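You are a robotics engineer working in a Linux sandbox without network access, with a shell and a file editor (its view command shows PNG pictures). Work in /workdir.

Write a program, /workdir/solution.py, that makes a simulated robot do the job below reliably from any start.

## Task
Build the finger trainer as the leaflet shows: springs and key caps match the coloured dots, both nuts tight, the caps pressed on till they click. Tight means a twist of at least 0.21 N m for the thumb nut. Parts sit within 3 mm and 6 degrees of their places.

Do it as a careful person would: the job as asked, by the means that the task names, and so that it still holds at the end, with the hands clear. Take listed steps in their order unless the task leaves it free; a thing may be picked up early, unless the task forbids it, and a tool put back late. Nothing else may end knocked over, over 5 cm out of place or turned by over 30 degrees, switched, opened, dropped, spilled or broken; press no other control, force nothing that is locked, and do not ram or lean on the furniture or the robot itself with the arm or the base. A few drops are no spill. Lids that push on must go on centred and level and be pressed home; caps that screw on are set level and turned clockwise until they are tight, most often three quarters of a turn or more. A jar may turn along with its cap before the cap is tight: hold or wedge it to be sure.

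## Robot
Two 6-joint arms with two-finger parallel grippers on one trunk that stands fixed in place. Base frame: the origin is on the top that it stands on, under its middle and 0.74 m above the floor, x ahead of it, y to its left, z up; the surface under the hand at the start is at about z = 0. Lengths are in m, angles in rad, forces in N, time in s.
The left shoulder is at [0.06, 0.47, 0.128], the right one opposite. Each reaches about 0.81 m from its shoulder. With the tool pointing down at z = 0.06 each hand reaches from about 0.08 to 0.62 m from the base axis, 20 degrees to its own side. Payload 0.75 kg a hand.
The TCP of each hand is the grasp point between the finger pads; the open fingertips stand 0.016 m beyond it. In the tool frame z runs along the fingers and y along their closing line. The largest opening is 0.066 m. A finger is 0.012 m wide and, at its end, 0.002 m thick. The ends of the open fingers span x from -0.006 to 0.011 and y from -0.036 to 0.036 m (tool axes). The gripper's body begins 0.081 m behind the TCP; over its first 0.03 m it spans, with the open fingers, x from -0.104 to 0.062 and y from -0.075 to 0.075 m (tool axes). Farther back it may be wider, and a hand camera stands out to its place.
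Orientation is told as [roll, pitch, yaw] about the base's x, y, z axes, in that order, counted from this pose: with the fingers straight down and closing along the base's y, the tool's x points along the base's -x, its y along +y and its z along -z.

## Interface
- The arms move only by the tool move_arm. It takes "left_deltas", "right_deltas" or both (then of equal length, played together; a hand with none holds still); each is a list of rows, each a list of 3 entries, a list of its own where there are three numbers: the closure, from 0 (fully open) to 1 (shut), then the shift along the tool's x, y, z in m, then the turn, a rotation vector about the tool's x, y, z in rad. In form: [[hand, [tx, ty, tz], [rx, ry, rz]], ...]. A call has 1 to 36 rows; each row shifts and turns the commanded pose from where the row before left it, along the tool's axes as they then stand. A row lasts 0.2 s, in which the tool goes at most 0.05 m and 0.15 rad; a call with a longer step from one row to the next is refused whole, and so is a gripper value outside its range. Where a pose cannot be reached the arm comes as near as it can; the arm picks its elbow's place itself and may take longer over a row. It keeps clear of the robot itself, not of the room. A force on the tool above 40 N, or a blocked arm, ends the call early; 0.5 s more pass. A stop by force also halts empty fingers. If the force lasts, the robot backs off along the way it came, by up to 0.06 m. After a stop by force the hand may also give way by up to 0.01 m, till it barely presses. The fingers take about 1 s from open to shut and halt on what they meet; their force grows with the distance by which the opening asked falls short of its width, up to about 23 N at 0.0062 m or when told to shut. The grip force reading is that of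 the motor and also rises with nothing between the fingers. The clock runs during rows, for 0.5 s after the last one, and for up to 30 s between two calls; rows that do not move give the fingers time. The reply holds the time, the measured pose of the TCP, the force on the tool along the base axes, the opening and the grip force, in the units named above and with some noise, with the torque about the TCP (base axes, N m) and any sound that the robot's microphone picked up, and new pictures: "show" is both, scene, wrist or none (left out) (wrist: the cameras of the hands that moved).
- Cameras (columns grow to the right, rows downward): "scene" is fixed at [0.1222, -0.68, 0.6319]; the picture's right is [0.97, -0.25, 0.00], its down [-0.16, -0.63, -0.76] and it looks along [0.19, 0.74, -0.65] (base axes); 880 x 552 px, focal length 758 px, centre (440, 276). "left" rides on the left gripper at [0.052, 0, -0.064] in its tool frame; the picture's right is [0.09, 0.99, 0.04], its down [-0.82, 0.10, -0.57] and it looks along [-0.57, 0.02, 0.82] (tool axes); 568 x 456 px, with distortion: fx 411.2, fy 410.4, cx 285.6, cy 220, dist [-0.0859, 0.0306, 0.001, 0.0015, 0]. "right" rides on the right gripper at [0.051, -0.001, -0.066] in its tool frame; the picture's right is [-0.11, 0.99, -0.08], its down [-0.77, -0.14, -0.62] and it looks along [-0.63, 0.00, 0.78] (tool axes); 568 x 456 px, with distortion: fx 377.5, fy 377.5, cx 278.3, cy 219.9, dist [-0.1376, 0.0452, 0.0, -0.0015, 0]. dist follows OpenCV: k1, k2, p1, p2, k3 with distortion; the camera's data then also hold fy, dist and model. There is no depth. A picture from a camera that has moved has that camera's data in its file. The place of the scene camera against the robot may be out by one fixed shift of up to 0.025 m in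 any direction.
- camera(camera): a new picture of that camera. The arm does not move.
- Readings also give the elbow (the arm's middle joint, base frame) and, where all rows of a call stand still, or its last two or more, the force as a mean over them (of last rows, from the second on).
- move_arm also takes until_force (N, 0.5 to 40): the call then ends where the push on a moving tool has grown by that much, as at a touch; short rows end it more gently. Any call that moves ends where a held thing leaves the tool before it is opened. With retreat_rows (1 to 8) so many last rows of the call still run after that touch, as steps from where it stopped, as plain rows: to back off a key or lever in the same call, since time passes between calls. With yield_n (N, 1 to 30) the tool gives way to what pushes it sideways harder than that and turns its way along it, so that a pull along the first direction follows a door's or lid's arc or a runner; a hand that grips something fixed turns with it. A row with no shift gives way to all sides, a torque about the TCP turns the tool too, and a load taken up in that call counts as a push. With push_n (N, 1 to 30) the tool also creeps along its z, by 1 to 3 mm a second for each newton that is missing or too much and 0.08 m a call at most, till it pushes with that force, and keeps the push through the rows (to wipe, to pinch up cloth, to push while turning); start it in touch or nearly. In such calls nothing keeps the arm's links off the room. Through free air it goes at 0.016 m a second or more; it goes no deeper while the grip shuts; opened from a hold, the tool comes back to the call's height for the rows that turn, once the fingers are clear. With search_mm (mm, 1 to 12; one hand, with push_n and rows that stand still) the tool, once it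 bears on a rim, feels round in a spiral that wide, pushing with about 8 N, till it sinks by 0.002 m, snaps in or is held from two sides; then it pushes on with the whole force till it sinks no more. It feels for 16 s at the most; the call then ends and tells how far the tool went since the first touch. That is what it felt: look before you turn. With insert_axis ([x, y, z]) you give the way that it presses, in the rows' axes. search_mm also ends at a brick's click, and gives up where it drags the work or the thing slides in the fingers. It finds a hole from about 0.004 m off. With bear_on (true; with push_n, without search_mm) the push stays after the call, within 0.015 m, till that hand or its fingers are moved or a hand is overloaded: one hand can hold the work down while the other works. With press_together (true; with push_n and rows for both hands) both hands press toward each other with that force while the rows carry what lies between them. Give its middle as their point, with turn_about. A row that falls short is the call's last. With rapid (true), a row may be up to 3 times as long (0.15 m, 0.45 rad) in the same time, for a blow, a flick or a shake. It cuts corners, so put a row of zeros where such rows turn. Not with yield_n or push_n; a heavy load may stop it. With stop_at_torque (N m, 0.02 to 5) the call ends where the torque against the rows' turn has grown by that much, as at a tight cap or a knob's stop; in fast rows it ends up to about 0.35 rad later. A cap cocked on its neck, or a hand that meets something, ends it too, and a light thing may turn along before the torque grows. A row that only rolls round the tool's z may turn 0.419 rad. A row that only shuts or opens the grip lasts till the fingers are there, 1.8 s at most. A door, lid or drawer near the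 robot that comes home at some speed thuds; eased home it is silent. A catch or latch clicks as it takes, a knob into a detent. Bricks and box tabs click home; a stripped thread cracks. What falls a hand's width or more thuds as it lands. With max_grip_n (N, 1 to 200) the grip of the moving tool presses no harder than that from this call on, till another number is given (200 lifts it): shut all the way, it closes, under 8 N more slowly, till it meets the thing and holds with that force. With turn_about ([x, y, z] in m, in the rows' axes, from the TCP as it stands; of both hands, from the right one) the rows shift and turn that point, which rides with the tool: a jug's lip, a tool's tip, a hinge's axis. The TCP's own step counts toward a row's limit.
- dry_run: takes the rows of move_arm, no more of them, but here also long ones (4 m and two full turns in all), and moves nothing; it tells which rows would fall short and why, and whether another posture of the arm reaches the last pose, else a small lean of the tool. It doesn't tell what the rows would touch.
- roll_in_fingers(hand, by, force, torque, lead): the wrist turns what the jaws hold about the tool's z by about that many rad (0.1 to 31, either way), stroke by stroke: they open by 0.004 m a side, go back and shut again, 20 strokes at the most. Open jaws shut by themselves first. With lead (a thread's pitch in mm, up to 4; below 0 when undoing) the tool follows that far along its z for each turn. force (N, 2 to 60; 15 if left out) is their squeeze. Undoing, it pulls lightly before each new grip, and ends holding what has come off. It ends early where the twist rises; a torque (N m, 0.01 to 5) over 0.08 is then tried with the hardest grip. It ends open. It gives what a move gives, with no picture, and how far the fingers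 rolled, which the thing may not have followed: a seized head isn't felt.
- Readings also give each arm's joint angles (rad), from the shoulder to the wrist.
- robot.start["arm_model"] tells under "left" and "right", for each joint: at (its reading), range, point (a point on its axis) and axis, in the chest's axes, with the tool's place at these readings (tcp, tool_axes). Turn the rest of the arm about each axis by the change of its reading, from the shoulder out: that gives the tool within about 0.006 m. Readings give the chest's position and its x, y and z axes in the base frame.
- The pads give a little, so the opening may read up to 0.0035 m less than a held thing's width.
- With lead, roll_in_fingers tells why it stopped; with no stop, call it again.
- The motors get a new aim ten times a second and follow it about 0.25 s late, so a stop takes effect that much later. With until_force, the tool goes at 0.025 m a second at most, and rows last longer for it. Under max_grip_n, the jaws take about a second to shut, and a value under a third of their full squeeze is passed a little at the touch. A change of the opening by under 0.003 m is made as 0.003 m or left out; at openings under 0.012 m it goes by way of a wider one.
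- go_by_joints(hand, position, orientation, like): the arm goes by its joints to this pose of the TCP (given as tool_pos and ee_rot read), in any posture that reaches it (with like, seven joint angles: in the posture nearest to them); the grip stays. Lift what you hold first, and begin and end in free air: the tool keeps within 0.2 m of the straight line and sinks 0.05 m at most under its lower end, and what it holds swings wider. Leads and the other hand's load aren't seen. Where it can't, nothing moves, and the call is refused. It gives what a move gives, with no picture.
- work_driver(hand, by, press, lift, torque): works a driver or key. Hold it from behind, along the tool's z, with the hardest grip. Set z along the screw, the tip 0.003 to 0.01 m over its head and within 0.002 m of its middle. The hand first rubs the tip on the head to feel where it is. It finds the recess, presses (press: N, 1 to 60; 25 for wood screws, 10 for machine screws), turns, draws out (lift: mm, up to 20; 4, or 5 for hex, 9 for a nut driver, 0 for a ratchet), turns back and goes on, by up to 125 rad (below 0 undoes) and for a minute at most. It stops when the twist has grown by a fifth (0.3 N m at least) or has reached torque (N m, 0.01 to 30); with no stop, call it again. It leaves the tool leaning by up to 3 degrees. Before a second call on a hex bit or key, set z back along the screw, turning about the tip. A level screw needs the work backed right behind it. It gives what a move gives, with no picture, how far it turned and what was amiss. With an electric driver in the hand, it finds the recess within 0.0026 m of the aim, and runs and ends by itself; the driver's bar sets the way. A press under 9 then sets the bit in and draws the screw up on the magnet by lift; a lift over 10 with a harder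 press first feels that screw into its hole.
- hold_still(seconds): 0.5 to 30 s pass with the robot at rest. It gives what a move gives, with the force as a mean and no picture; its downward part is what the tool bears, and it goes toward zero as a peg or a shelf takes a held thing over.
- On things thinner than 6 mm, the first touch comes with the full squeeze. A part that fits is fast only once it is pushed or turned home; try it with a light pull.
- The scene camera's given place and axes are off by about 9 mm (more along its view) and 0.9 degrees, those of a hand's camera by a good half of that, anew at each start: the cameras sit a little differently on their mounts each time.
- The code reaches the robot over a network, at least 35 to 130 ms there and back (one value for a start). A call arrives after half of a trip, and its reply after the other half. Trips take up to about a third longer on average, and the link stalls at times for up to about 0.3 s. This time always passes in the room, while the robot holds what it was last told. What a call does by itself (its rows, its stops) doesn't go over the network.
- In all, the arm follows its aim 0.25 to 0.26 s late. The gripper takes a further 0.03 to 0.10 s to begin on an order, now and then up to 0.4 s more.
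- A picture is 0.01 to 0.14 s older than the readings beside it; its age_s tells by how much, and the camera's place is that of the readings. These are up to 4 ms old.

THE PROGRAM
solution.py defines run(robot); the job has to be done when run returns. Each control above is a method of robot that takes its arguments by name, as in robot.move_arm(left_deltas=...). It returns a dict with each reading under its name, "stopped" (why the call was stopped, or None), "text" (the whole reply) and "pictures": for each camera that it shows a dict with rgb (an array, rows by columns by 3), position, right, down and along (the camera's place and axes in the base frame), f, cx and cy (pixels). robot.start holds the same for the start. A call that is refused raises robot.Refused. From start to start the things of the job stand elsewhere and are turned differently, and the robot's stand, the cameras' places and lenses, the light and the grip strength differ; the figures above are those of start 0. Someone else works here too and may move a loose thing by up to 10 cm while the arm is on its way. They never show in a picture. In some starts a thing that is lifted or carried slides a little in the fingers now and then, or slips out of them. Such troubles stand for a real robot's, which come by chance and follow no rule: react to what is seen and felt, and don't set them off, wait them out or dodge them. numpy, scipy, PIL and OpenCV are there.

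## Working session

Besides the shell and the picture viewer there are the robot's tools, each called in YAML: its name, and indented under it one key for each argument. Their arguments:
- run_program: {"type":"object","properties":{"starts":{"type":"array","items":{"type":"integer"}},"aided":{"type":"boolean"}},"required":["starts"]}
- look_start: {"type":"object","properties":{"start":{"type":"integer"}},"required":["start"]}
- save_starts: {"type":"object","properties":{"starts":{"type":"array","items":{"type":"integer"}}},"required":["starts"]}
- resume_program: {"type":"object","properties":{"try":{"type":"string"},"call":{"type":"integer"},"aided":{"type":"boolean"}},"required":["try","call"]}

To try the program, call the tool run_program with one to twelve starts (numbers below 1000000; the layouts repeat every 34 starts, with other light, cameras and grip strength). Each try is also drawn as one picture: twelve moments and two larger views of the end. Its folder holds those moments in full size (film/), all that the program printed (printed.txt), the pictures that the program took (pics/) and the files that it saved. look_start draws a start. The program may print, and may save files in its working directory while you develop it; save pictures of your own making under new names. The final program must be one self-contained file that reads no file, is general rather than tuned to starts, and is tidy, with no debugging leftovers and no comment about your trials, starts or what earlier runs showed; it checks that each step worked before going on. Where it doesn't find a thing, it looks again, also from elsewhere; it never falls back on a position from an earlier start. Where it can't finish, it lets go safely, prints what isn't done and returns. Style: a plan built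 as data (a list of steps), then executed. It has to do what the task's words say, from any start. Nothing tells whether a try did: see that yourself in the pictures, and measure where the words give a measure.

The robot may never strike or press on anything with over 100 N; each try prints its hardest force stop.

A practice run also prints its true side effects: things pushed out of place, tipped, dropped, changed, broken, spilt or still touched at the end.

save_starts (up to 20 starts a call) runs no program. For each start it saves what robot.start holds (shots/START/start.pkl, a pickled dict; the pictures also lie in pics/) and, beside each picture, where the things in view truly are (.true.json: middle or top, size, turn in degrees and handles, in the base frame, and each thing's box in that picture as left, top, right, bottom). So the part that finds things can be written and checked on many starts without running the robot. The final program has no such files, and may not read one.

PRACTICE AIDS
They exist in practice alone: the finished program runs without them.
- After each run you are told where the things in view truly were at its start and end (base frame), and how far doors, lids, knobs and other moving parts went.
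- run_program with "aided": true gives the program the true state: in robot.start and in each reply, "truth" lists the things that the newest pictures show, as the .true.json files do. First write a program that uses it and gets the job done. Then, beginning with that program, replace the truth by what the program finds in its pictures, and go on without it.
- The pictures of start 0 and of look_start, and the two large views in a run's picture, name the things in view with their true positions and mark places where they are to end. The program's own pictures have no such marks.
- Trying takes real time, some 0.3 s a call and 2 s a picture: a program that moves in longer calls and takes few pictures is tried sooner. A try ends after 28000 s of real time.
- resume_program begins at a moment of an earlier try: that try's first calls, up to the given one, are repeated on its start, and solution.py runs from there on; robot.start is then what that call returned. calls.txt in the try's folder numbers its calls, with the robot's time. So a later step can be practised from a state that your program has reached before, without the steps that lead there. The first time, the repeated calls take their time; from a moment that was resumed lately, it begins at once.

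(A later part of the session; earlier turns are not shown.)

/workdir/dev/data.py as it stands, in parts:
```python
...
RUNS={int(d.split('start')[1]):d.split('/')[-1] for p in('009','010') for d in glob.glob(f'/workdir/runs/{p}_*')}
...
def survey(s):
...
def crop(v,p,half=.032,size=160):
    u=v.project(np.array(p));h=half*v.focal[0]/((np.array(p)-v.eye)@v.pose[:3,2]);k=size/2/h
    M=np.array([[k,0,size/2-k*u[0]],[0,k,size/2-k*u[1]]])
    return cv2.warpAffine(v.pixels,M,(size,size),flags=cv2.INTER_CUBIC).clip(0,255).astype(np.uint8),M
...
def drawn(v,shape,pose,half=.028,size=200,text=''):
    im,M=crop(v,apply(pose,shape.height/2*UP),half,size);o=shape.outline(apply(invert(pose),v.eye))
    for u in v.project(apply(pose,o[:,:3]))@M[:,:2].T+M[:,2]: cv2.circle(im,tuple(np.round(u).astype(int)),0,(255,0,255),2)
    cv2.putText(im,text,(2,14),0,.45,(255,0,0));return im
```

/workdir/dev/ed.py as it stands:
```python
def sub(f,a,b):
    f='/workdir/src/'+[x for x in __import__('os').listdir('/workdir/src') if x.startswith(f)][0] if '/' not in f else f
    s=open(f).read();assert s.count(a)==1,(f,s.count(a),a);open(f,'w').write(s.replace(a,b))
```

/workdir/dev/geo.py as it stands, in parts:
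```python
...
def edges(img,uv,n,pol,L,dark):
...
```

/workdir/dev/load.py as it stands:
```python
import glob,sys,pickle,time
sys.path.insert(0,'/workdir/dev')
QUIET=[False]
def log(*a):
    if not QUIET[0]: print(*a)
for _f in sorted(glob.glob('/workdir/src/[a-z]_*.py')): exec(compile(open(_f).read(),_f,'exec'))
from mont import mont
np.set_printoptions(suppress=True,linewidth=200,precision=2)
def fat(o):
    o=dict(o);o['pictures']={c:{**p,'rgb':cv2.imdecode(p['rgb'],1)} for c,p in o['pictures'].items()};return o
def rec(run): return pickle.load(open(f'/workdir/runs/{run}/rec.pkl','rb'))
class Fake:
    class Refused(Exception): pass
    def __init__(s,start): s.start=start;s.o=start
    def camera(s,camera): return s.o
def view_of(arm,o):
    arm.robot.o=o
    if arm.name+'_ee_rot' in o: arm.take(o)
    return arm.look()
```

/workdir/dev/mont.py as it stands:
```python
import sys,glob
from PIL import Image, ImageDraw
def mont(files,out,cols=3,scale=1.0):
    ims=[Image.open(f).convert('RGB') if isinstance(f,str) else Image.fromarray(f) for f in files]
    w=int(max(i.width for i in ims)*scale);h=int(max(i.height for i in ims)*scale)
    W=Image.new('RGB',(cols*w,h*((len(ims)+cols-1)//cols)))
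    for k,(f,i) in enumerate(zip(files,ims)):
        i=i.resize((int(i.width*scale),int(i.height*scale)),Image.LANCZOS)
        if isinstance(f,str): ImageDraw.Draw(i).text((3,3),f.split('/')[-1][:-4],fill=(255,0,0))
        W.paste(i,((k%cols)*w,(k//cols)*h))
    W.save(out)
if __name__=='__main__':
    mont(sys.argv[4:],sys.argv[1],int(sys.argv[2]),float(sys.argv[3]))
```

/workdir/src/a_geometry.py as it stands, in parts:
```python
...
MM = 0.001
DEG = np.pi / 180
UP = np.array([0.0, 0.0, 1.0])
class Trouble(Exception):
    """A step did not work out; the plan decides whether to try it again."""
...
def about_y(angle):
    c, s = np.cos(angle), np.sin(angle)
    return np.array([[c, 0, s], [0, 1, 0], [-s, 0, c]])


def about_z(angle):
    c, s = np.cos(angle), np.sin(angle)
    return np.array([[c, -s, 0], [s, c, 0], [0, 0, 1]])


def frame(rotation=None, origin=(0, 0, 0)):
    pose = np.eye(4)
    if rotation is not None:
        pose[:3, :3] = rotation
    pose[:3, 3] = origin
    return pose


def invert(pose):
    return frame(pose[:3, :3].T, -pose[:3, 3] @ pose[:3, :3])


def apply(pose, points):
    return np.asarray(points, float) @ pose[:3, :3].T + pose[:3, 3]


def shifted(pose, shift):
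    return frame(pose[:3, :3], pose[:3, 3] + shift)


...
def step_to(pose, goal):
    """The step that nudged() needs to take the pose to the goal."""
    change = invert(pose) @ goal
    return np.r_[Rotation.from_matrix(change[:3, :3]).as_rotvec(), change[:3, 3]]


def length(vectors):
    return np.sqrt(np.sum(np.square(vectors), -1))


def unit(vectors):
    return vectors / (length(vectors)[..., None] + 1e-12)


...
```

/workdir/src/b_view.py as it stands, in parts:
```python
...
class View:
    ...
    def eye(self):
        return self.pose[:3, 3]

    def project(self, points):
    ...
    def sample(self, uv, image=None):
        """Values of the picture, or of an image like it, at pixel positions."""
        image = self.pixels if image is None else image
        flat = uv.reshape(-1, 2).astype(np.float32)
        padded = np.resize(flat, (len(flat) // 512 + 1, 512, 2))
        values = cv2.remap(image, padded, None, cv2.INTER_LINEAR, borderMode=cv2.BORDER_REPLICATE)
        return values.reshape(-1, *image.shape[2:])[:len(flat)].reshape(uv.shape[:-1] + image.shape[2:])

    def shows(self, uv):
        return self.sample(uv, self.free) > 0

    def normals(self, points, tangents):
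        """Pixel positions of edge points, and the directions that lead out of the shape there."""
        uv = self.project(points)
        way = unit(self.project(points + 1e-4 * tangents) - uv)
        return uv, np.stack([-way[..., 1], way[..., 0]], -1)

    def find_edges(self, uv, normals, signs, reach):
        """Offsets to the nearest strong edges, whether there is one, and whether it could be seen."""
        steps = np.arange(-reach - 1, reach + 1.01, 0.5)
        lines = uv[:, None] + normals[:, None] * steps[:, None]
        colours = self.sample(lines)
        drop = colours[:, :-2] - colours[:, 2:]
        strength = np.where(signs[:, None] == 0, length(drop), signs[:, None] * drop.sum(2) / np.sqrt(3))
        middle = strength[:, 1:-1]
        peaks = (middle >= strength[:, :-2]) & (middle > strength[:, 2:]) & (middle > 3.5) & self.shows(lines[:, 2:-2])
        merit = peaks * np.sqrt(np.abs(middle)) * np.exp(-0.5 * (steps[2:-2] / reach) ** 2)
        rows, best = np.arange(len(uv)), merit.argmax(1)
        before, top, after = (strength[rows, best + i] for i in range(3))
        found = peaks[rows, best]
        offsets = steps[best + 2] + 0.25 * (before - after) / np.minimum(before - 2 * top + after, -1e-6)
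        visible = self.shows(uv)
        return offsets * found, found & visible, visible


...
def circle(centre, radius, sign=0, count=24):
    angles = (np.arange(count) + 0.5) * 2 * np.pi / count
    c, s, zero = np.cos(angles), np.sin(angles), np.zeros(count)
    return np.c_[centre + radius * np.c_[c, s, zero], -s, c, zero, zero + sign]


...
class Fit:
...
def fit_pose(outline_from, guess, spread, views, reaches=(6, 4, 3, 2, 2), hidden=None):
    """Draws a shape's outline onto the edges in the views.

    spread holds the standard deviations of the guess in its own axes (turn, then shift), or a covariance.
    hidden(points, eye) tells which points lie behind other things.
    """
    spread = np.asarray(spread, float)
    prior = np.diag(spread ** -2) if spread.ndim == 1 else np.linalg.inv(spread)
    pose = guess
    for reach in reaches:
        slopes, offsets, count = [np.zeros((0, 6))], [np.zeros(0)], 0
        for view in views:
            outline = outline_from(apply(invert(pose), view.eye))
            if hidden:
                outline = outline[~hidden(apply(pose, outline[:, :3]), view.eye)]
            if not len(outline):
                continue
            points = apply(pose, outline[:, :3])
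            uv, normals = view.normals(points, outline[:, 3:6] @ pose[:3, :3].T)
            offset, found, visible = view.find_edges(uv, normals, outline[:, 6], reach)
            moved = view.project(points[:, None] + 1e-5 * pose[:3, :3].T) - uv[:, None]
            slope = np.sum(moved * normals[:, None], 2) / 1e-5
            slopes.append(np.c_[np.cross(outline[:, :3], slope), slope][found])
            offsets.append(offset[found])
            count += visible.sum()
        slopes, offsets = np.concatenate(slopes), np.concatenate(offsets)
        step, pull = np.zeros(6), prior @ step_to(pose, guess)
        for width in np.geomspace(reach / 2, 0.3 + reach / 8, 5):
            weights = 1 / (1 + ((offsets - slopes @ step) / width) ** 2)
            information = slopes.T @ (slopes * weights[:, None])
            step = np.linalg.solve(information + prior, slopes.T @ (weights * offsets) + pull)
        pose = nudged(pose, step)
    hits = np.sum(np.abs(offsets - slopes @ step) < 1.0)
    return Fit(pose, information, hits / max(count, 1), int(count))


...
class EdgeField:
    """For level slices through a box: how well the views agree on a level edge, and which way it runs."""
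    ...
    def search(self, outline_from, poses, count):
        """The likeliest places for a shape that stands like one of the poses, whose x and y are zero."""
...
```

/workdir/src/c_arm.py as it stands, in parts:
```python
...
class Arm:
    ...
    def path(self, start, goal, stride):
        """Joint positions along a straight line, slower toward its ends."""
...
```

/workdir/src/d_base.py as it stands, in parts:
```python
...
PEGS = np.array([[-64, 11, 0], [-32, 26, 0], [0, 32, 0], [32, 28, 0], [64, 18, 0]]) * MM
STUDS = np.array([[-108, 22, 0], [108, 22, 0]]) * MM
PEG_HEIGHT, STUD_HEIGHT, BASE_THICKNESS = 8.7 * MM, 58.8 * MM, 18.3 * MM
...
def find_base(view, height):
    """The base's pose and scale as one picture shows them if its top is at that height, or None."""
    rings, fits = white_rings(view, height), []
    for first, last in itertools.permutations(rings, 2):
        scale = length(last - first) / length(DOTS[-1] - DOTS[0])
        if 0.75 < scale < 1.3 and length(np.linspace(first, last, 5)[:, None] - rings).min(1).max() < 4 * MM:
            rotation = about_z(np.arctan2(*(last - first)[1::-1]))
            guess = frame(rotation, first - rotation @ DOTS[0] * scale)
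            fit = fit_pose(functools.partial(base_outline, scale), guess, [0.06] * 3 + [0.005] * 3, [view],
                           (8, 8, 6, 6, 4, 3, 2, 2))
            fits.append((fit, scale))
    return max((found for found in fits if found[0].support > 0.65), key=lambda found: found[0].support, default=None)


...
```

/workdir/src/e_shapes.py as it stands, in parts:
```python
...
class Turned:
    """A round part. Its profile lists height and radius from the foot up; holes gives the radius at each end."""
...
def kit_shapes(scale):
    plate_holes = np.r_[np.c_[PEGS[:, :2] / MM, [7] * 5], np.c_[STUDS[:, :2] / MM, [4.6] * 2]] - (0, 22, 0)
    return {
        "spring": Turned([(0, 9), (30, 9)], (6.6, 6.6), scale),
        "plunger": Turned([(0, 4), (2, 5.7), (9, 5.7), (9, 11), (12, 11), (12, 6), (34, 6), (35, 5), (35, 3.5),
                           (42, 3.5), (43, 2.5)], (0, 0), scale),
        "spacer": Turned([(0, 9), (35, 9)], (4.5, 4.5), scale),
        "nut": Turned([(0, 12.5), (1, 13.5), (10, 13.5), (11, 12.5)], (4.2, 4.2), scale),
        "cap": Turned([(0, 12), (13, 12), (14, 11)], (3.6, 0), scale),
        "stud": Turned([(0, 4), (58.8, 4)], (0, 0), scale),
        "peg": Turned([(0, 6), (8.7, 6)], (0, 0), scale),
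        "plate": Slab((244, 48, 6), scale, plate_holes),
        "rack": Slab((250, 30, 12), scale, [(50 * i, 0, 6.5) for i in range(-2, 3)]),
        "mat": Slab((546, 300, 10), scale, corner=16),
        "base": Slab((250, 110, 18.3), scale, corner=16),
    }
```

View /workdir/view/a.png

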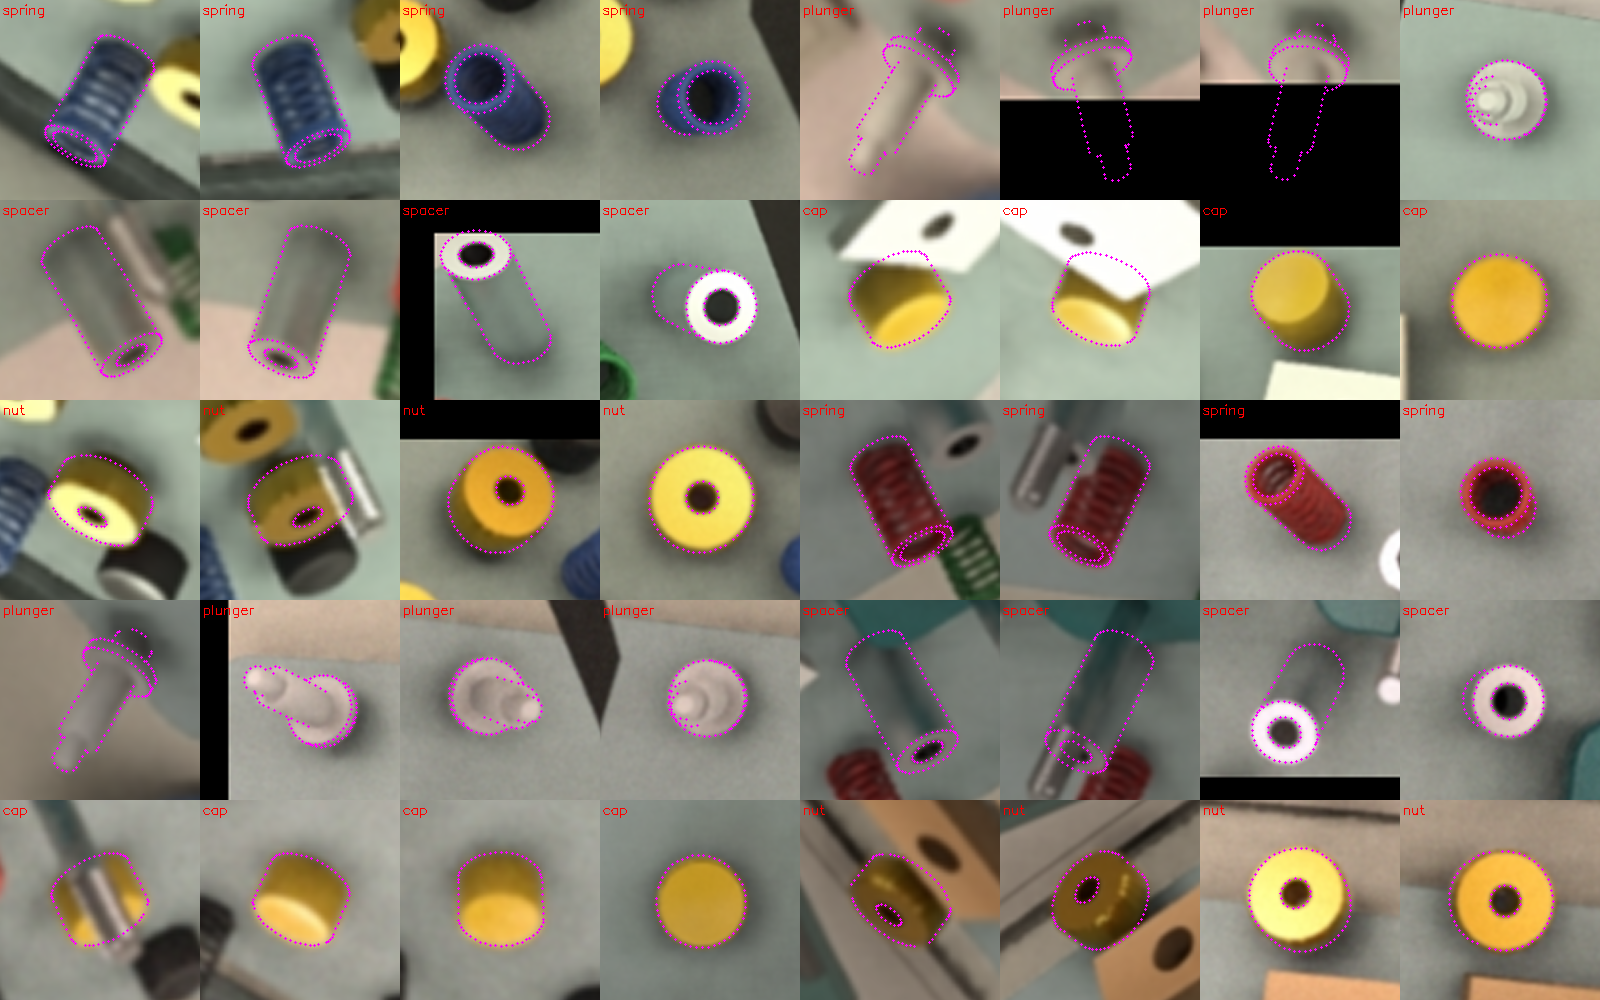

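```bash
cd /workdir/dev && python - <<'E'
from ed import sub
sub('b','''            outline = outline_from(apply(invert(pose), 100 * UP))
''','''            outline = outline_from(apply(invert(pose), 100 * UP))
            outline = outline[::len(outline) // 80 + 1]
''')
sub('e','[(0, 12.5), (1, 13.5), (10, 13.5), (11, 12.5)]','[(0, 14), (14, 14)]')
E
cat > t7.py <<'E'
from data import *
import os
if not os.path.exists('inst.pkl'):
  INST={}
  for s in sorted(RUNS):
    arms,b,sc,V,C,T=survey(s);mat=b[2,3]-BASE_THICKNESS*sc;K=kit_shapes(sc);L=[]
    F=EdgeField(V,[.1,-.46,mat-.009],[.62,.46,mat+.05]);tb=[t for t in T if 'trainer' in t['name']][0];d=np.r_[b[:2,3]-tb['centre'][:2],mat-tb['foot_top_z'][0]]
    for t in T:
        k=t['name'].split()[-1];c=t['centre']+d
        if k in('base','nut'):continue
        if t['tilt']>3:
            if k!='plunger': continue
            P=[frame(about_z(a)@about_y(t['tilt']*DEG),c)@frame(None,-K[k].height/2*UP) for a in np.arange(-.3,.31,.1)]
        else:P=[frame(about_z(t['yaw']*DEG),c-K[k].height/2*UP)]
        L.append((k,max((fit_pose(K[k].outline,p,[.05 if len(P)>1 else .0005]*2+[.02,.003,.003,.0005],V,(5,4,3,2,2)) for p in P),key=lambda f:f.support).pose,c[2]))
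    for k,n,poses in (('mat',1,[frame(about_z(np.pi/2+a*DEG),(mat-.01*sc)*UP) for a in np.arange(-12,12,.5)]),('rack',1,[frame(about_z(np.pi/2+a*DEG),mat*UP) for a in np.arange(-12,12,1)]),('nut',2,[frame(None,(mat+d)*UP) for d in (0,-.01)])):
        for _,p in F.search(K[k].outline,poses,n): L.append((k,fit_pose(K[k].outline,p,[.0001,.0001,.02,.003,.003,.0001],V,(4,3,2,2)).pose,p[2,3]+K[k].height/2))
    INST[s]=L
  pickle.dump(INST,open('inst.pkl','wb'))
INST=pickle.load(open('inst.pkl','rb'));D={}
for s in INST:
    arms,b,sc,V,C,T=survey(s);K=kit_shapes(sc);P={k:p for k,p,_ in INST[s]}
    if len(sys.argv)>1: print(s,step_to(P['mat'],P['rack'])[2:5]*1e3/sc,end='; ')
    for k,p,zc in INST[s]:
        up=p[2,2]>.99
        if up:p=shifted(p,(zc-K[k].height/2-p[2,3])*UP)
        p=fit_pose(K[k].outline,p,[.0001 if up else .05]*2+[.02,.002,.002,.00003 if up else .002],V+C,(2,2)).pose
        for v in V+C:
            if length(v.eye-p[:3,3])>.33 and k!='mat':continue
            o=K[k].outline(apply(invert(p),v.eye));pts=apply(p,o[:,:3]);uv,n=v.normals(pts,o[:,3:6]@p[:3,:3].T);off,f,_=v.find_edges(uv,n,o[:,6],2.5)
            rad=unit(o[:,:3]*(1,1,0)) if isinstance(K[k],Turned) else np.cross(o[:,3:6],UP)
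            a=[np.sum((v.project(apply(p,o[:,:3]+d*1e-5))-uv)*n,1)*100*sc for d in (rad,UP)]
            for i in np.nonzero(f)[0]:
                x=o[i,:3]/sc*1e3
                if isinstance(K[k],Turned): key=(k,-1 if abs(o[i,5])>.5 else round(x[2],1),round(length(x[:2]),1))
                else:
                    if i<84 and np.dot(rad[i],apply(invert(p),v.eye)-o[i,:3])>0: continue
                    key=(k,'side',int(np.searchsorted([30,42,72,84],i,'right'))) if i<84 else (k,'shole',int(length(K[k].holes[:,:2]-o[i,:2]).argmin()))
                D.setdefault(key,[]).append((a[0][i],a[1][i],a[0][i]*rad[i,0],a[0][i]*rad[i,1],off[i]))
for key in sorted(D):
    d=np.array(D[key]);m=4 if key[1]=='shole' else 2;x=np.zeros(m);A=d[:,:m]
    for it in range(15):
        w=1/(1+((d[:,4]-A@x)/.6)**2);x=np.linalg.solve(A.T@(A*w[:,None])+np.eye(m),A.T@(w*d[:,4]))
    print(*key,len(d),x,'mad %.2f'%np.median(abs(d[:,4]-A@x)))
E
python t7.py v
```

```text
0 [  -0.3     3.2  -111.92]; 1 [  -0.92    1.04 -111.92]; 3 [  6.77   4.11 -97.52]; 4 [   0.22   -3.48 -112.33]; 5 [  -0.61    2.48 -111.98]; 6 [   1.07    3.1  -111.85]; 7 [   0.37   -3.22 -111.82]; 8 [   0.15    2.94 -111.58]; 9 [  -2.54    0.57 -112.08]; 11 [  -1.29    3.71 -112.72]; 14 [   0.43   -2.73 -112.21]; 16 [   0.55    4.33 -111.84]; 19 [  -0.24   -2.93 -112.28]; 20 [   1.75    3.24 -111.84]; cap -1 12.0 1292 [-0.13  0.  ] mad 0.41
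cap 0.0 12.0 5862 [-0.32  0.3 ] mad 0.43
cap 13.0 12.0 5817 [-0.12  0.36] mad 0.46
cap 14.0 11.0 37 [0.18 0.59] mad 0.27
mat side 0 3659 [-0.08 -0.66] mad 0.42
mat side 1 1054 [ 0.07 -0.4 ] mad 0.61
mat side 2 4431 [-0.21  0.24] mad 0.41
mat side 3 958 [-0.02 -0.35] mad 0.87
nut -1 14.0 826 [-0.72  0.  ] mad 0.61
nut 0.0 14.0 3858 [-0.2 -1. ] mad 1.11
nut 14.0 4.2 2521 [-0.13  1.22] mad 0.49
nut 14.0 14.0 8474 [-0.69  0.73] mad 0.58
plate shole 0 5106 [-0.05  0.11  0.04  0.01] mad 0.32
plate shole 1 5975 [-0.06  0.17  0.03 -0.  ] mad 0.31
plate shole 2 6133 [-0.04  0.17  0.   -0.  ] mad 0.30
plate shole 3 5957 [-0.05  0.18 -0.03 -0.  ] mad 0.30
plate shole 4 5472 [-0.06  0.12 -0.05  0.  ] mad 0.32
plate shole 5 4467 [-0.16  0.13  0.07 -0.01] mad 0.33
plate shole 6 4679 [-0.16  0.05 -0.07  0.  ] mad 0.34
plate side 0 2908 [ 0.21 -0.18] mad 0.27
plate side 1 1626 [ 0.07 -0.04] mad 0.32
plate side 2 2931 [0.09 0.17] mad 0.26
plate side 3 1624 [ 0.06 -0.01] mad 0.34
plunger -1 3.5 934 [-0.14  0.  ] mad 0.61
plunger -1 5.7 324 [0.22 0.  ] mad 0.40
plunger -1 6.0 3940 [-0.08  0.  ] mad 0.43
plunger -1 11.0 277 [-0.13 -0.  ] mad 0.40
plunger 0.0 4.0 288 [ 0.   -0.01] mad 0.62
plunger 2.0 5.7 746 [0.16 0.17] mad 0.72
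plunger 9.0 11.0 8908 [-0.56 -0.22] mad 0.67
plunger 12.0 11.0 14562 [-0.12  0.51] mad 0.43
plunger 34.0 6.0 2743 [ 0.  -0.4] mad 0.58
plunger 35.0 5.0 296 [ 0.34 -0.59] mad 0.61
plunger 42.0 3.5 1807 [-0.67  0.27] mad 0.73
plunger 43.0 2.5 223 [-0.08 -0.49] mad 0.58
rack shole 0 1871 [0.2  0.22 0.11 0.04] mad 0.43
rack shole 1 2261 [ 0.22  0.    0.04 -0.03] mad 0.39
rack shole 2 2265 [0.19 0.05 0.01 0.02] mad 0.68
rack shole 3 2117 [ 0.03  0.09 -0.15  0.05] mad 0.85
rack shole 4 2095 [ 0.2  -0.28 -0.07 -0.09] mad 0.35
rack side 0 1778 [-0.04 -0.15] mad 0.31
rack side 1 717 [-0.23 -0.5 ] mad 0.29
rack side 2 802 [-0.22  0.06] mad 0.29
rack side 3 606 [-0.24 -0.09] mad 0.35
spacer -1 9.0 2512 [-0.11 -0.  ] mad 0.53
spacer 0.0 9.0 3073 [-0.02 -0.37] mad 0.63
spacer 35.0 4.5 2732 [-0.25  0.09] mad 0.40
spacer 35.0 9.0 5407 [0.06 0.07] mad 0.39
spring -1 9.0 5597 [-0.1  0. ] mad 0.33
spring 0.0 9.0 8124 [-0.19  1.45] mad 0.42
spring 30.0 6.6 9779 [ 0.21 -0.35] mad 0.49
spring 30.0 9.0 13102 [-0.2 -0.6] mad 0.55
```

```bash
cd /workdir/dev && python - <<'E'
from ed import sub
sub('e','Turned([(0, 9), (30, 9)], (6.6, 6.6), scale)','Turned([(0, 8), (0.9, 8.9), (29.1, 8.9), (30, 8)], (6.75, 6.75), scale)')
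sub('e','''[(0, 4), (2, 5.7), (9, 5.7), (9, 11), (12, 11), (12, 6), (34, 6), (35, 5), (35, 3.5),
                           (42, 3.5), (43, 2.5)]''','''[(0, 4), (2.2, 5.9), (9.2, 5.9), (9.2, 10.9), (12.4, 10.9), (12.4, 6), (33.5, 6),
                           (35, 4.8), (35, 3.4), (42, 3.4), (43, 2.4)]''')
sub('e','(4.5, 4.5)','(4.3, 4.3)')
sub('e','[(0, 14), (14, 14)], (4.2, 4.2)','[(0, 13.3), (14.7, 13.3)], (4.05, 4.05)')
sub('e','[(0, 12), (13, 12), (14, 11)]','[(0, 11.9), (13.2, 11.9), (14, 11.2)]')
sub('e','[7] * 5','[6.95] * 5');sub('e','[4.6] * 2','[4.45] * 2');sub('e','0, 6.5) for','0, 6.7) for')
sub('b','''"""Offsets to the nearest strong edges, whether there is one, and whether it could be seen."""''','''"""Offsets to the nearest strong edges, and how clear each is: near 1 at best, 0 where there is none."""''')
sub('b','''        visible = self.shows(uv)
        return offsets * found, found & visible, visible''','''        edges, aside = uv + normals * (offsets * found)[:, None], normals[:, ::-1] * (1, -1)
        askew = length(self.sample(edges + aside) - self.sample(edges - aside))
        return offsets * found, found * top ** 2 / (top ** 2 + askew ** 2 + 30)''')
sub('b','''        slopes, offsets, count = [np.zeros((0, 6))], [np.zeros(0)], 0
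''','''        rows = [np.zeros((0, 8))]
''')
sub('b','''            if hidden:
                outline = outline[~hidden''','''            outline = outline[view.shows(view.project(apply(pose, outline[:, :3])))]
            if hidden and len(outline):
                outline = outline[~hidden''')
sub('b','''            offset, found, visible = view.find_edges(uv, normals, outline[:, 6], reach)
''','')
sub('b','''            slopes.append(np.c_[np.cross(outline[:, :3], slope), slope][found])
            offsets.append(offset[found])
            count += visible.sum()
        slopes, offsets = np.concatenate(slopes), np.concatenate(offsets)
''','''            rows.append(np.column_stack([np.cross(outline[:, :3], slope), slope,
                                         *view.find_edges(uv, normals, outline[:, 6], reach)]))
        rows = np.concatenate(rows)
        slopes, offsets, clarity = rows[:, :6], rows[:, 6], rows[:, 7]
''')
sub('b','weights = 1 / (1 +','weights = clarity / (1 +')
sub('b','''    hits = np.sum(np.abs(offsets - slopes @ step) < 1.0)
    return Fit(pose, information, hits / max(count, 1), int(count))''','''    hits = clarity / (1 + ((offsets - slopes @ step) / (0.75 * reach)) ** 4)
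    return Fit(pose, information, hits.sum() / (len(hits) + 5), len(hits))''')
sub('d','support > 0.65','support > 0.55')
E
cat > ../src/f_world.py <<'E'
# ------------------------------------------------------ a model of the table

COLOURS = ("black", "blue", "green", "red", "yellow")
HUES = {"red": 355, "yellow": 45, "green": 120, "blue": 220}
KIT = ([(kind, colour) for kind in ("spring", "cap") for colour in COLOURS]
       + [("plunger", "plain")] * 5 + [("spacer", "plain")] * 2 + [("nut", "yellow")] * 2)
STICK_HEIGHT, RACK_FLOOR = 12 * MM, 3 * MM


@dataclass(eq=False)
class Thing:
    kind: str
    shape: object
    pose: np.ndarray
    colour: str = "plain"
    merit: float = 1.0

    @property
    def middle(self):
        return apply(self.pose, self.shape.height / 2 * UP)

    @property
    def size(self):
        """The radius of a ball around the middle that holds it."""
        return np.hypot(self.shape.radius, self.shape.height / 2)

    def distance(self, points):
        return self.shape.distance(apply(invert(self.pose), points))


def colour_name(rgb, ground):
    """Names a colour that was seen against a ground of the given brightness."""
    hue, saturation, value = cv2.cvtColor(np.float32([[rgb]]), cv2.COLOR_RGB2HSV)[0, 0]
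    if saturation < 0.38:
        return "black" if value < 0.62 * ground else "plain"
    return min(HUES, key=lambda name: abs((HUES[name] - hue + 180) % 360 - 180))


def colours_at(points, views):
    """The median colour of the points, in each view that shows any."""
    seen = [view.sample(uv)[view.shows(uv)] for view in views for uv in [view.project(points)]]
    return [np.median(colours, 0) for colours in seen if len(colours)] or [np.zeros(3)]


def colour_of(thing, views):
    colours = []
    for view in views:
        rim = apply(thing.pose, thing.shape.outline(apply(invert(thing.pose), view.eye))[:, :3])
        colours += colours_at(rim + 0.13 * (thing.middle - rim), [view])
    ground = colours_at(circle(thing.middle, thing.size + 10 * MM)[:, :3], views)
    thing.hsv = cv2.cvtColor(np.float32([[np.median(colours, 0)]]), cv2.COLOR_RGB2HSV)[0, 0] / (1, 1, np.median(ground, 0).max())  # DEV
    return colour_name(np.median(colours, 0), np.median(ground, 0).max())


def best_views(views, point, count=6):
    return sorted((view for view in views if view.shows(view.project(point))),
                  key=lambda view: length(view.eye - point))[:count]


def resting(shape, rotation, floor):
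    """The pose of a round part that is turned so, has its middle over the origin and touches the floor."""
    z, r = shape.profile.T
    lowest = np.min((z - shape.height / 2) * rotation[2, 2] - r * length(rotation[2, :2]))
    return frame(rotation, (floor - lowest) * UP - rotation[:, 2] * shape.height / 2)


def toppled_turns(kind):
    """The ways in which a part may lie when it does not stand on its foot."""
    tilts = {"plunger": (55, 67, 79, 91, 103), "cap": (90, 270)}.get(kind, (90,))
    yaws = np.arange(0, 360 if kind == "plunger" else 180, 10)
    turns = [about_z(yaw * DEG) @ about_y(tilt * DEG) for tilt in tilts for yaw in yaws]
    return turns + [about_y(np.pi)] * (kind == "cap")


E
cat > t8.py <<'E'
from data import *
import load
out={}
for s in sorted(RUNS)[int(sys.argv[1])::2]:
    arms,b,sc,V,C,T=survey(s);mat=b[2,3]-BASE_THICKNESS*sc;K=kit_shapes(sc);L=[];t0=time.time()
    F=EdgeField(V,[.1,-.46,mat-.009],[.62,.46,mat+.05]);I=pickle.load(open('inst.pkl','rb'))[s]
    fixed=[Thing(k,K[k],p) for k,p,_ in I if k=='plate']+[Thing('base',K['base'],shifted(b,-BASE_THICKNESS*sc*UP))]
    tb=[t for t in T if 'trainer' in t['name']][0];d=np.r_[b[:2,3]-tb['centre'][:2],mat-tb['foot_top_z'][0]]
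    for k in ('spring','plunger','spacer','cap','nut'):
      for ly in (0,1):
        fl=[mat,mat-.01*sc]+[mat+.003]*(k=='plunger' and not ly)
        for rank,(sco,p) in enumerate(F.search(K[k].outline,[resting(K[k],r,f) for f in fl for r in (toppled_turns(k) if ly else [np.eye(3)])],60)):
            th=Thing(k,K[k],p)
            if any(f.distance(np.r_[th.middle[:2],f.middle[2]])<0 for f in fixed):continue
            W=load.best_views(V,th.middle)
            if len(W)<2:continue
            f=fit_pose(K[k].outline,p,[.08 if ly else .005]*2+[.001,.002,.002,.002 if ly else .0003],W,(3,2,2))
            th.pose=f.pose;c=colour_of(th,W);m=[t['name']+(' L' if t['tilt']>5 else '') for t in T if length(t['centre']+d-th.middle)<.008]
            L.append((s,k,ly,rank,sco,f.support,f.points,c,th.hsv,th.middle,m))
    out[s]=L;print(s,time.time()-t0,end=' ')
pickle.dump(out,open(f'cand{sys.argv[1]}.pkl','wb'))
E
export OMP_NUM_THREADS=1 OPENBLAS_NUM_THREADS=1; python t8.py 0 & python t8.py 1; wait
cat > t9.py <<'E'
from load import *
L=sum([l for i in (0,1) for l in pickle.load(open(f'cand{i}.pkl','rb')).values()],[])
for k in ('spring','plunger','spacer','cap','nut'):
  for ly in (0,1):
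    A=[l for l in L if l[1]==k and l[2]==ly];ok=lambda l:l[-1] and k in l[-1][0] and l[-1][0].endswith(' L')==ly
    P=[l for l in A if ok(l)];N=[l for l in A if not ok(l) and (l[7]=='plain')==(k in('plunger','spacer')) and (k!='nut' or l[7]=='yellow')]
    print(k,ly,len(P),'rank',sorted(l[3] for l in P)[-3:],'true',np.sort([l[5] for l in P])[:7],'| other',[(l[0],round(float(l[5]),2),*l[-1]) for l in sorted(N,key=lambda l:-l[5])[:6]])
    if not ly:
      for n in sorted({l[-1][0] for l in P}):
        h=np.array([l[8] for l in P if l[-1][0]==n]);print('     ',n,len(h),h.min(0),h.max(0))
E
python t9.py
```

```text
1 28.1394362449646 4 28.109753370285034 6 27.23281478881836 8 26.456385850906372 11 28.474558115005493 16 28.0939302444458 20 26.860365629196167 0 29.091757774353027 3 28.36478543281555 5 28.072201013565063 7 28.379229068756104 9 29.685250759124756 14 26.4041268825531 19 27.29223346710205 spring 0 65 rank [6, 6, 7] true [0.72 0.73 0.74 0.75 0.75 0.77 0.77] | other [(11, 0.34), (14, 0.33), (16, 0.31), (7, 0.3), (16, 0.3, 'blue key cap'), (9, 0.3, 'blue key cap')]
      black spring 13 [12.09  0.03  0.22] [212.74   0.15   0.31]
      blue spring 14 [213.24   0.48   0.58] [228.17   0.68   0.81]
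      green spring 13 [115.55   0.42   0.46] [155.92   0.53   0.67]
      red spring 13 [0.55 0.56 0.59] [357.8    0.78   0.92]
      yellow spring 12 [36.39  0.63  0.66] [46.21  0.82  1.13]
spring 1 6 rank [1, 2, 6] true [0.43 0.48 0.51 0.55 0.59 0.6 ] | other [(7, 0.53), (16, 0.5), (20, 0.5), (19, 0.49), (5, 0.47), (5, 0.47)]
plunger 0 59 rank [12, 13, 14] true [0.58 0.6  0.61 0.62 0.63 0.64 0.64] | other [(8, 0.43, 'blue spring'), (19, 0.43, 'spacer'), (6, 0.42, 'spacer'), (8, 0.39, 'green spring'), (9, 0.38, 'green spring'), (7, 0.38, 'blue spring')]
      plunger 59 [10.88  0.01  0.99] [343.1    0.2    1.32]
plunger 1 13 rank [12, 16, 53] true [0.32 0.32 0.42 0.43 0.58 0.61 0.62] | other [(19, 0.54), (19, 0.47), (19, 0.45), (5, 0.42), (9, 0.42, 'black key cap'), (19, 0.4)]
spacer 0 27 rank [1, 1, 1] true [0.6  0.6  0.62 0.62 0.64 0.65 0.65] | other [(7, 0.34), (6, 0.33, 'plunger'), (7, 0.33), (0, 0.32), (1, 0.32), (6, 0.32)]
      spacer 27 [2.8  0.01 0.8 ] [344.75   0.18   1.47]
spacer 1 1 rank [7] true [0.46] | other [(7, 0.51), (7, 0.5), (6, 0.49), (0, 0.48), (19, 0.46), (1, 0.44)]
cap 0 39 rank [4, 6, 6] true [0.71 0.74 0.77 0.78 0.79 0.79 0.8 ] | other [(16, 0.9), (0, 0.86), (5, 0.86), (6, 0.85), (19, 0.85), (16, 0.85)]
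      black key cap 11 [32.84  0.07  0.29] [215.65   0.21   0.45]
      blue key cap 13 [213.42   0.51   0.8 ] [224.38   0.66   1.08]
      green key cap 9 [116.35   0.39   0.79] [130.92   0.59   0.98]
      red key cap 5 [2.95 0.63 1.09] [9.51 0.75 1.32]
      yellow key cap 1 [47.24  0.84  1.59] [47.24  0.84  1.59]
cap 1 1 rank [11] true [0.72] | other [(16, 0.73), (7, 0.72, 'red key cap'), (1, 0.71, 'blue key cap'), (8, 0.71), (16, 0.7), (1, 0.7, 'black key cap')]
nut 0 2 rank [0, 1] true [0.73 0.73] | other [(16, 0.78), (4, 0.77), (0, 0.77), (20, 0.76), (16, 0.75), (5, 0.75)]
      thumb nut 2 [36.25  0.67  1.24] [43.13  0.72  1.39]
nut 1 0 rank [] true [] | other [(4, 0.35), (6, 0.3), (6, 0.29), (4, 0.27), (7, 0.26), (1, 0.22)]
```

```bash
cd /workdir/dev && python - <<'E'
from ed import sub
sub('f','saturation < 0.38','saturation < 0.3')
sub('b','''        across = 2 * np.arctan2(outline[:, 3], -outline[:, 4])
''','''        across = 2 * np.arctan2(outline[:, 3], -outline[:, 4])
        ways = np.c_[np.cos(across), np.sin(across)]
''')
sub('b','np.c_[np.cos(across), np.sin(across)].tolist()','(ways - ways.mean(0)).tolist()')
sub('b','''    return Fit(pose, information, hits.sum() / (len(hits) + 5), len(hits))''','''    ways = unit((slopes[:, 3:] @ pose[:3, :3].T)[:, :2])
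    facing = np.maximum(ways @ circle(0, 1, count=12)[:, :2].T, 0) ** 4
    return Fit(pose, information, hits.sum() / (len(hits) + 5), np.min(hits @ facing / (facing.sum(0) + 1)), len(hits))''')
sub('b','''class Fit:
    pose: np.ndarray
    information: np.ndarray
    support: float
''','''class Fit:
    """A fitted pose, with the share of the outline that lies on edges: in all, and on its weakest side."""
    pose: np.ndarray
    information: np.ndarray
    support: float
    weakest: float
''')
sub('a','import copy\n','import collections\nimport copy\n')
E
cat >> ../src/f_world.py <<'E'
class World:
    """Where things are: the mat, the rack, the base, the loose parts and those already mounted."""

    def __init__(self, base, scale):
        self.base, self.scale, self.shapes = base, scale, kit_shapes(scale)
        self.mat_top = base[2, 3] - self.shapes["base"].height
        self.table = self.mat_top - self.shapes["mat"].height
        self.mat = self.rack = None
        self.loose, self.mounted = [], []

    def on_base(self, point):
        """A pose on the base, from a point of the drawing."""
        return self.base @ frame(None, self.scale * np.asarray(point))

    def move_base(self, base):
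        for part in self.mounted:
            part.pose = base @ invert(self.base) @ part.pose
        self.base = base

    def solids(self, *but):
        fixed = [("base", -BASE_THICKNESS * UP)] + [("stud", stud) for stud in STUDS] + [("peg", peg) for peg in PEGS]
        things = [Thing(kind, self.shapes[kind], self.on_base(point)) for kind, point in fixed]
        return [thing for thing in things + [self.mat, self.rack] + self.loose + self.mounted if thing and thing not in but]

    def edge_field(self, views):
        eyes = np.array([view.eye[:2] for view in views])
        return EdgeField(views, [*eyes.min(0) - 0.12, self.table], [*eyes.max(0) + 0.12, self.table + 0.06])

    def is_taken(self, thing):
        return any(other.distance(thing.middle) < 4 * MM for other in self.solids(thing))

    def candidates(self, edges, kind, poses, spread, count):
        """Things of a kind that the views seem to show, where nothing else is known to be."""
        shape, found = self.shapes[kind], []
        for _, pose in edges.search(shape.outline, poses, 8 * count):
            thing = Thing(kind, shape, pose)
            views = best_views(edges.views, thing.middle) if isinstance(shape, Turned) else edges.views
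            if len(found) < count and len(views) > 1 and (kind == "mat" or not self.is_taken(thing)):
                fit = fit_pose(shape.outline, pose, spread, views, (4, 3, 2, 2))
                thing.pose, thing.merit = fit.pose, (fit.support + fit.weakest) / 2
                if isinstance(shape, Turned):
                    thing.colour = colour_of(thing, views)
                found.append(thing)
        return found

    def find_slab(self, edges, kind, floor, yaws):
        poses = [frame(about_z(yaw * DEG), floor * UP) for yaw in yaws]
        found = self.candidates(edges, kind, poses, [1e-4, 1e-4, 0.03, 4 * MM, 4 * MM, 0.05 * MM], 4)
        best = max(found, key=lambda thing: thing.merit, default=None)
        log('slab', kind, np.sort([t.merit for t in found])[::-1], best and best.middle * 1e3)  # DEV
        return best if best and best.merit > 0.35 else None

    def find_furniture(self, edges):
        self.mat = self.find_slab(edges, "mat", self.table, np.arange(70, 110, 0.6))
        if not self.mat:
            raise Trouble("the mat is not to be seen")
        self.rack = self.find_slab(edges, "rack", self.mat_top, np.arange(66, 114, 1.2))

    def missing(self):
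        known = [(part.kind, part.colour) for part in self.loose + self.mounted]
        return collections.Counter(KIT) - collections.Counter(known)

    def find_parts(self, edges):
        """Adds the missing parts that the views show: those that stand first, then those that lie."""
        if self.missing()["plate", "plain"]:
            plate = self.find_slab(edges, "plate", self.mat_top + self.scale * STICK_HEIGHT, np.arange(0, 360, 1.5))
            self.loose += [plate] if plate and plate.merit > 0.55 else []
        for standing in (True, False):
            spread = [0.005, 0.005, 0.001, 2 * MM, 2 * MM, 0.3 * MM] if standing else [0.1, 0.1, 0.001] + [2 * MM] * 3
            found = []
            for kind in sorted({kind for kind, _ in self.missing()} - {"plate"}):
                floors = [self.table, self.mat_top]
                if kind == "plunger":
                    floors.append(self.mat_top + RACK_FLOOR if standing else np.mean(floors))
                poses = [resting(self.shapes[kind], rotation, floor) for floor in floors
                         for rotation in ([np.eye(3)] if standing else toppled_turns(kind))]
                found += self.candidates(edges, kind, poses, spread, 16 if standing else 40)
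            self.rejected = []  # DEV
            for thing in sorted(found, key=lambda thing: -thing.merit):
                wanted = self.missing()[thing.kind, thing.colour] and not self.is_taken(thing)
                if wanted and thing.merit > (0.42 if standing else 0.33):
                    self.loose.append(thing)
                elif not self.is_taken(thing) and (thing.kind, thing.colour) in KIT:  # DEV
                    self.rejected.append(thing)  # DEV


E
python - <<'E'
from ed import sub
sub('f','[("nut", "yellow")] * 2)','[("nut", "yellow")] * 2 + [("plate", "plain")])')
sub('/workdir/dev/data.py','def best_views(','def bviews(')
E
cat > t10.py <<'E'
from data import *
QUIET[0]=True
for s in sorted(RUNS)[int(sys.argv[1])::2]:
    arms,b,sc,V,C,T=survey(s);t0=time.time();w=World(b,sc);F=w.edge_field(V);w.find_furniture(F);w.find_parts(F)
    tb=[t for t in T if 'trainer' in t['name']][0];X=frame(b[:3,:3],[*b[:2,3],w.mat_top])@invert(frame(about_z(tb['yaw']*DEG),[*tb['centre'][:2],tb['foot_top_z'][0]]))
    bad=[]
    for t in T:
        k=t['name'].split()[-1]
        if k=='base':continue
        c=[p for p in w.loose if p.kind==k and (k not in('cap','spring') or p.colour in t['name'])]
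        p=min(c,key=lambda p:length(p.middle-apply(X,t['centre'])),default=None)
        if not p or length(p.middle-apply(X,t['centre']))>.006: bad.append(t['name'])
        elif t['tilt']>5: bad.append('ok %s %d/%d %.2f'%(k,t['tilt'],np.degrees(np.arccos(p.pose[2,2])),p.merit))
    print(s,'%.0fs'%(time.time()-t0),np.array([w.mat.merit,w.rack.merit,w.loose[0].merit,min(p.merit for p in w.loose if p.pose[2,2]>.9)]),dict(w.missing()),bad,'rej',[(p.kind,round(float(p.merit),2)) for p in w.rejected[:2]],flush=True)
    pickle.dump(w,open(f'world{s}.pkl','wb'))
E
cat > par <<'E'
#!/bin/bash
export OMP_NUM_THREADS=1 OPENBLAS_NUM_THREADS=1; python $1 0 & python $1 1; wait
E
chmod +x par; ./par t10.py
```

```text
0 19s [0.55 0.73 0.95 0.53] {} ['ok spring 90/89 0.54', 'ok cap 84/94 0.68'] rej [('spring', 0.25), ('spring', 0.23)]
1 19s [0.49 0.53 0.92 0.53] {} ['ok spring 90/85 0.50'] rej [('spring', 0.27), ('spring', 0.24)]
4 28s [0.49 0.84 0.94 0.65] {} ['ok plunger 56/56 0.58'] rej [('plunger', 0.25), ('plunger', 0.24)]
3 32s [0.47 0.71 0.83 0.55] {} ['ok plunger 80/79 0.55'] rej [('plunger', 0.33), ('plunger', 0.27)]
5 16s [0.54 0.77 0.92 0.59] {} ['ok spring 90/89 0.45'] rej [('spring', 0.3), ('spring', 0.28)]
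6 31s [0.57 0.66 0.95 0.65] {} ['ok plunger 54/53 0.58'] rej [('plunger', 0.33), ('plunger', 0.3)]
7 30s [0.51 0.85 0.94 0.59] {} ['ok plunger 73/73 0.71'] rej [('plunger', 0.32), ('plunger', 0.31)]
8 29s [0.43 0.74 0.95 0.56] {} ['ok plunger 74/73 0.51'] rej [('plunger', 0.24), ('plunger', 0.24)]
9 28s [0.38 0.83 0.92 0.53] {} ['ok plunger 98/97 0.49'] rej [('plunger', 0.25), ('plunger', 0.22)]
11 18s [0.42 0.57 0.95 0.59] {} ['ok spring 90/96 0.48', 'ok spring 90/94 0.44'] rej [('spring', 0.35), ('spring', 0.24)]
14 31s [0.59 0.66 0.95 0.61] {} ['ok plunger 65/63 0.56'] rej [('plunger', 0.26), ('plunger', 0.26)]
16 31s [0.51 0.74 0.89 0.52] {('cap', 'black'): 1} ['ok plunger 77/78 0.49', 'ok plunger 63/63 0.53', 'black key cap'] rej [('plunger', 0.35), ('cap', 0.31)]
19 16s [0.53 0.76 0.94 0.64] {} ['spacer'] rej [('spacer', 0.3), ('spacer', 0.26)]
20 27s [0.55 0.71 0.92 0.68] {} ['ok plunger 54/53 0.49', 'ok plunger 64/68 0.56'] rej [('plunger', 0.26), ('plunger', 0.24)]
```

```bash
cd /workdir/dev && cat > t11.py <<'E'
from data import *
I=[]
for s,k,c in ((16,'cap',[.339,-.246,.011]),(19,'spacer',[.295,.322,.004])):
    arms,b,sc,V,C,T=survey(s);w=pickle.load(open(f'world{s}.pkl','rb'))
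    for p in w.loose+w.rejected[:6]:
        if p.kind==k or length(p.middle-c)<.02:
            print(p.kind,p.colour,p.middle*1e3,round(p.merit,2),p.hsv,p in w.loose)
            if length(p.middle-c)<.02 or (p in w.loose and p.pose[2,2]<.5): I+=[drawn(v,p.shape,p.pose) for v in best_views(V,p.middle,4)]
    I+=[crop(v,c,.028,200)[0] for v in best_views(V,np.array(c),4)]
mont(I,'/workdir/view/a.png',8,.8)
E
python t11.py
```

```text
cap red [ 441.96 -155.98   11.17] 0.89 [3.87 0.56 0.91] True
cap blue [417.57 167.35  11.24] 0.85 [223.14   0.57   0.93] True
cap yellow [ 391.71 -148.69   11.22] 0.84 [46.6   0.68  1.16] True
cap green [ 253.   -257.79   10.81] 0.77 [136.74   0.48   0.72] True
cap black [ 221.32 -362.27   12.37] 0.31 [183.37   0.08   0.43] False
cap black [ 226.08 -356.71   17.39] 0.31 [189.11   0.1    0.41] False
spacer plain [242.83 189.5   22.69] 0.72 [34.45  0.13  1.24] True
spacer plain [287.1  321.06   9.19] 0.34 [33.84  0.17  0.99] True
spacer plain [301.97 322.17   6.21] 0.3 [34.8   0.17  0.98] False
spacer plain [ 485.64 -391.87    6.2 ] 0.26 [81.31  0.08  0.98] False
spacer plain [ 241.74 -364.86   12.17] 0.23 [89.97  0.15  0.67] False
spacer plain [ 226.95 -364.09   11.21] 0.22 [109.97   0.11   0.69] False
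spacer plain [ 265.6  -363.52   10.64] 0.21 [65.36  0.12  0.95] False
spacer plain [ 485.04 -399.59    2.34] 0.19 [88.33  0.08  0.99] False
```

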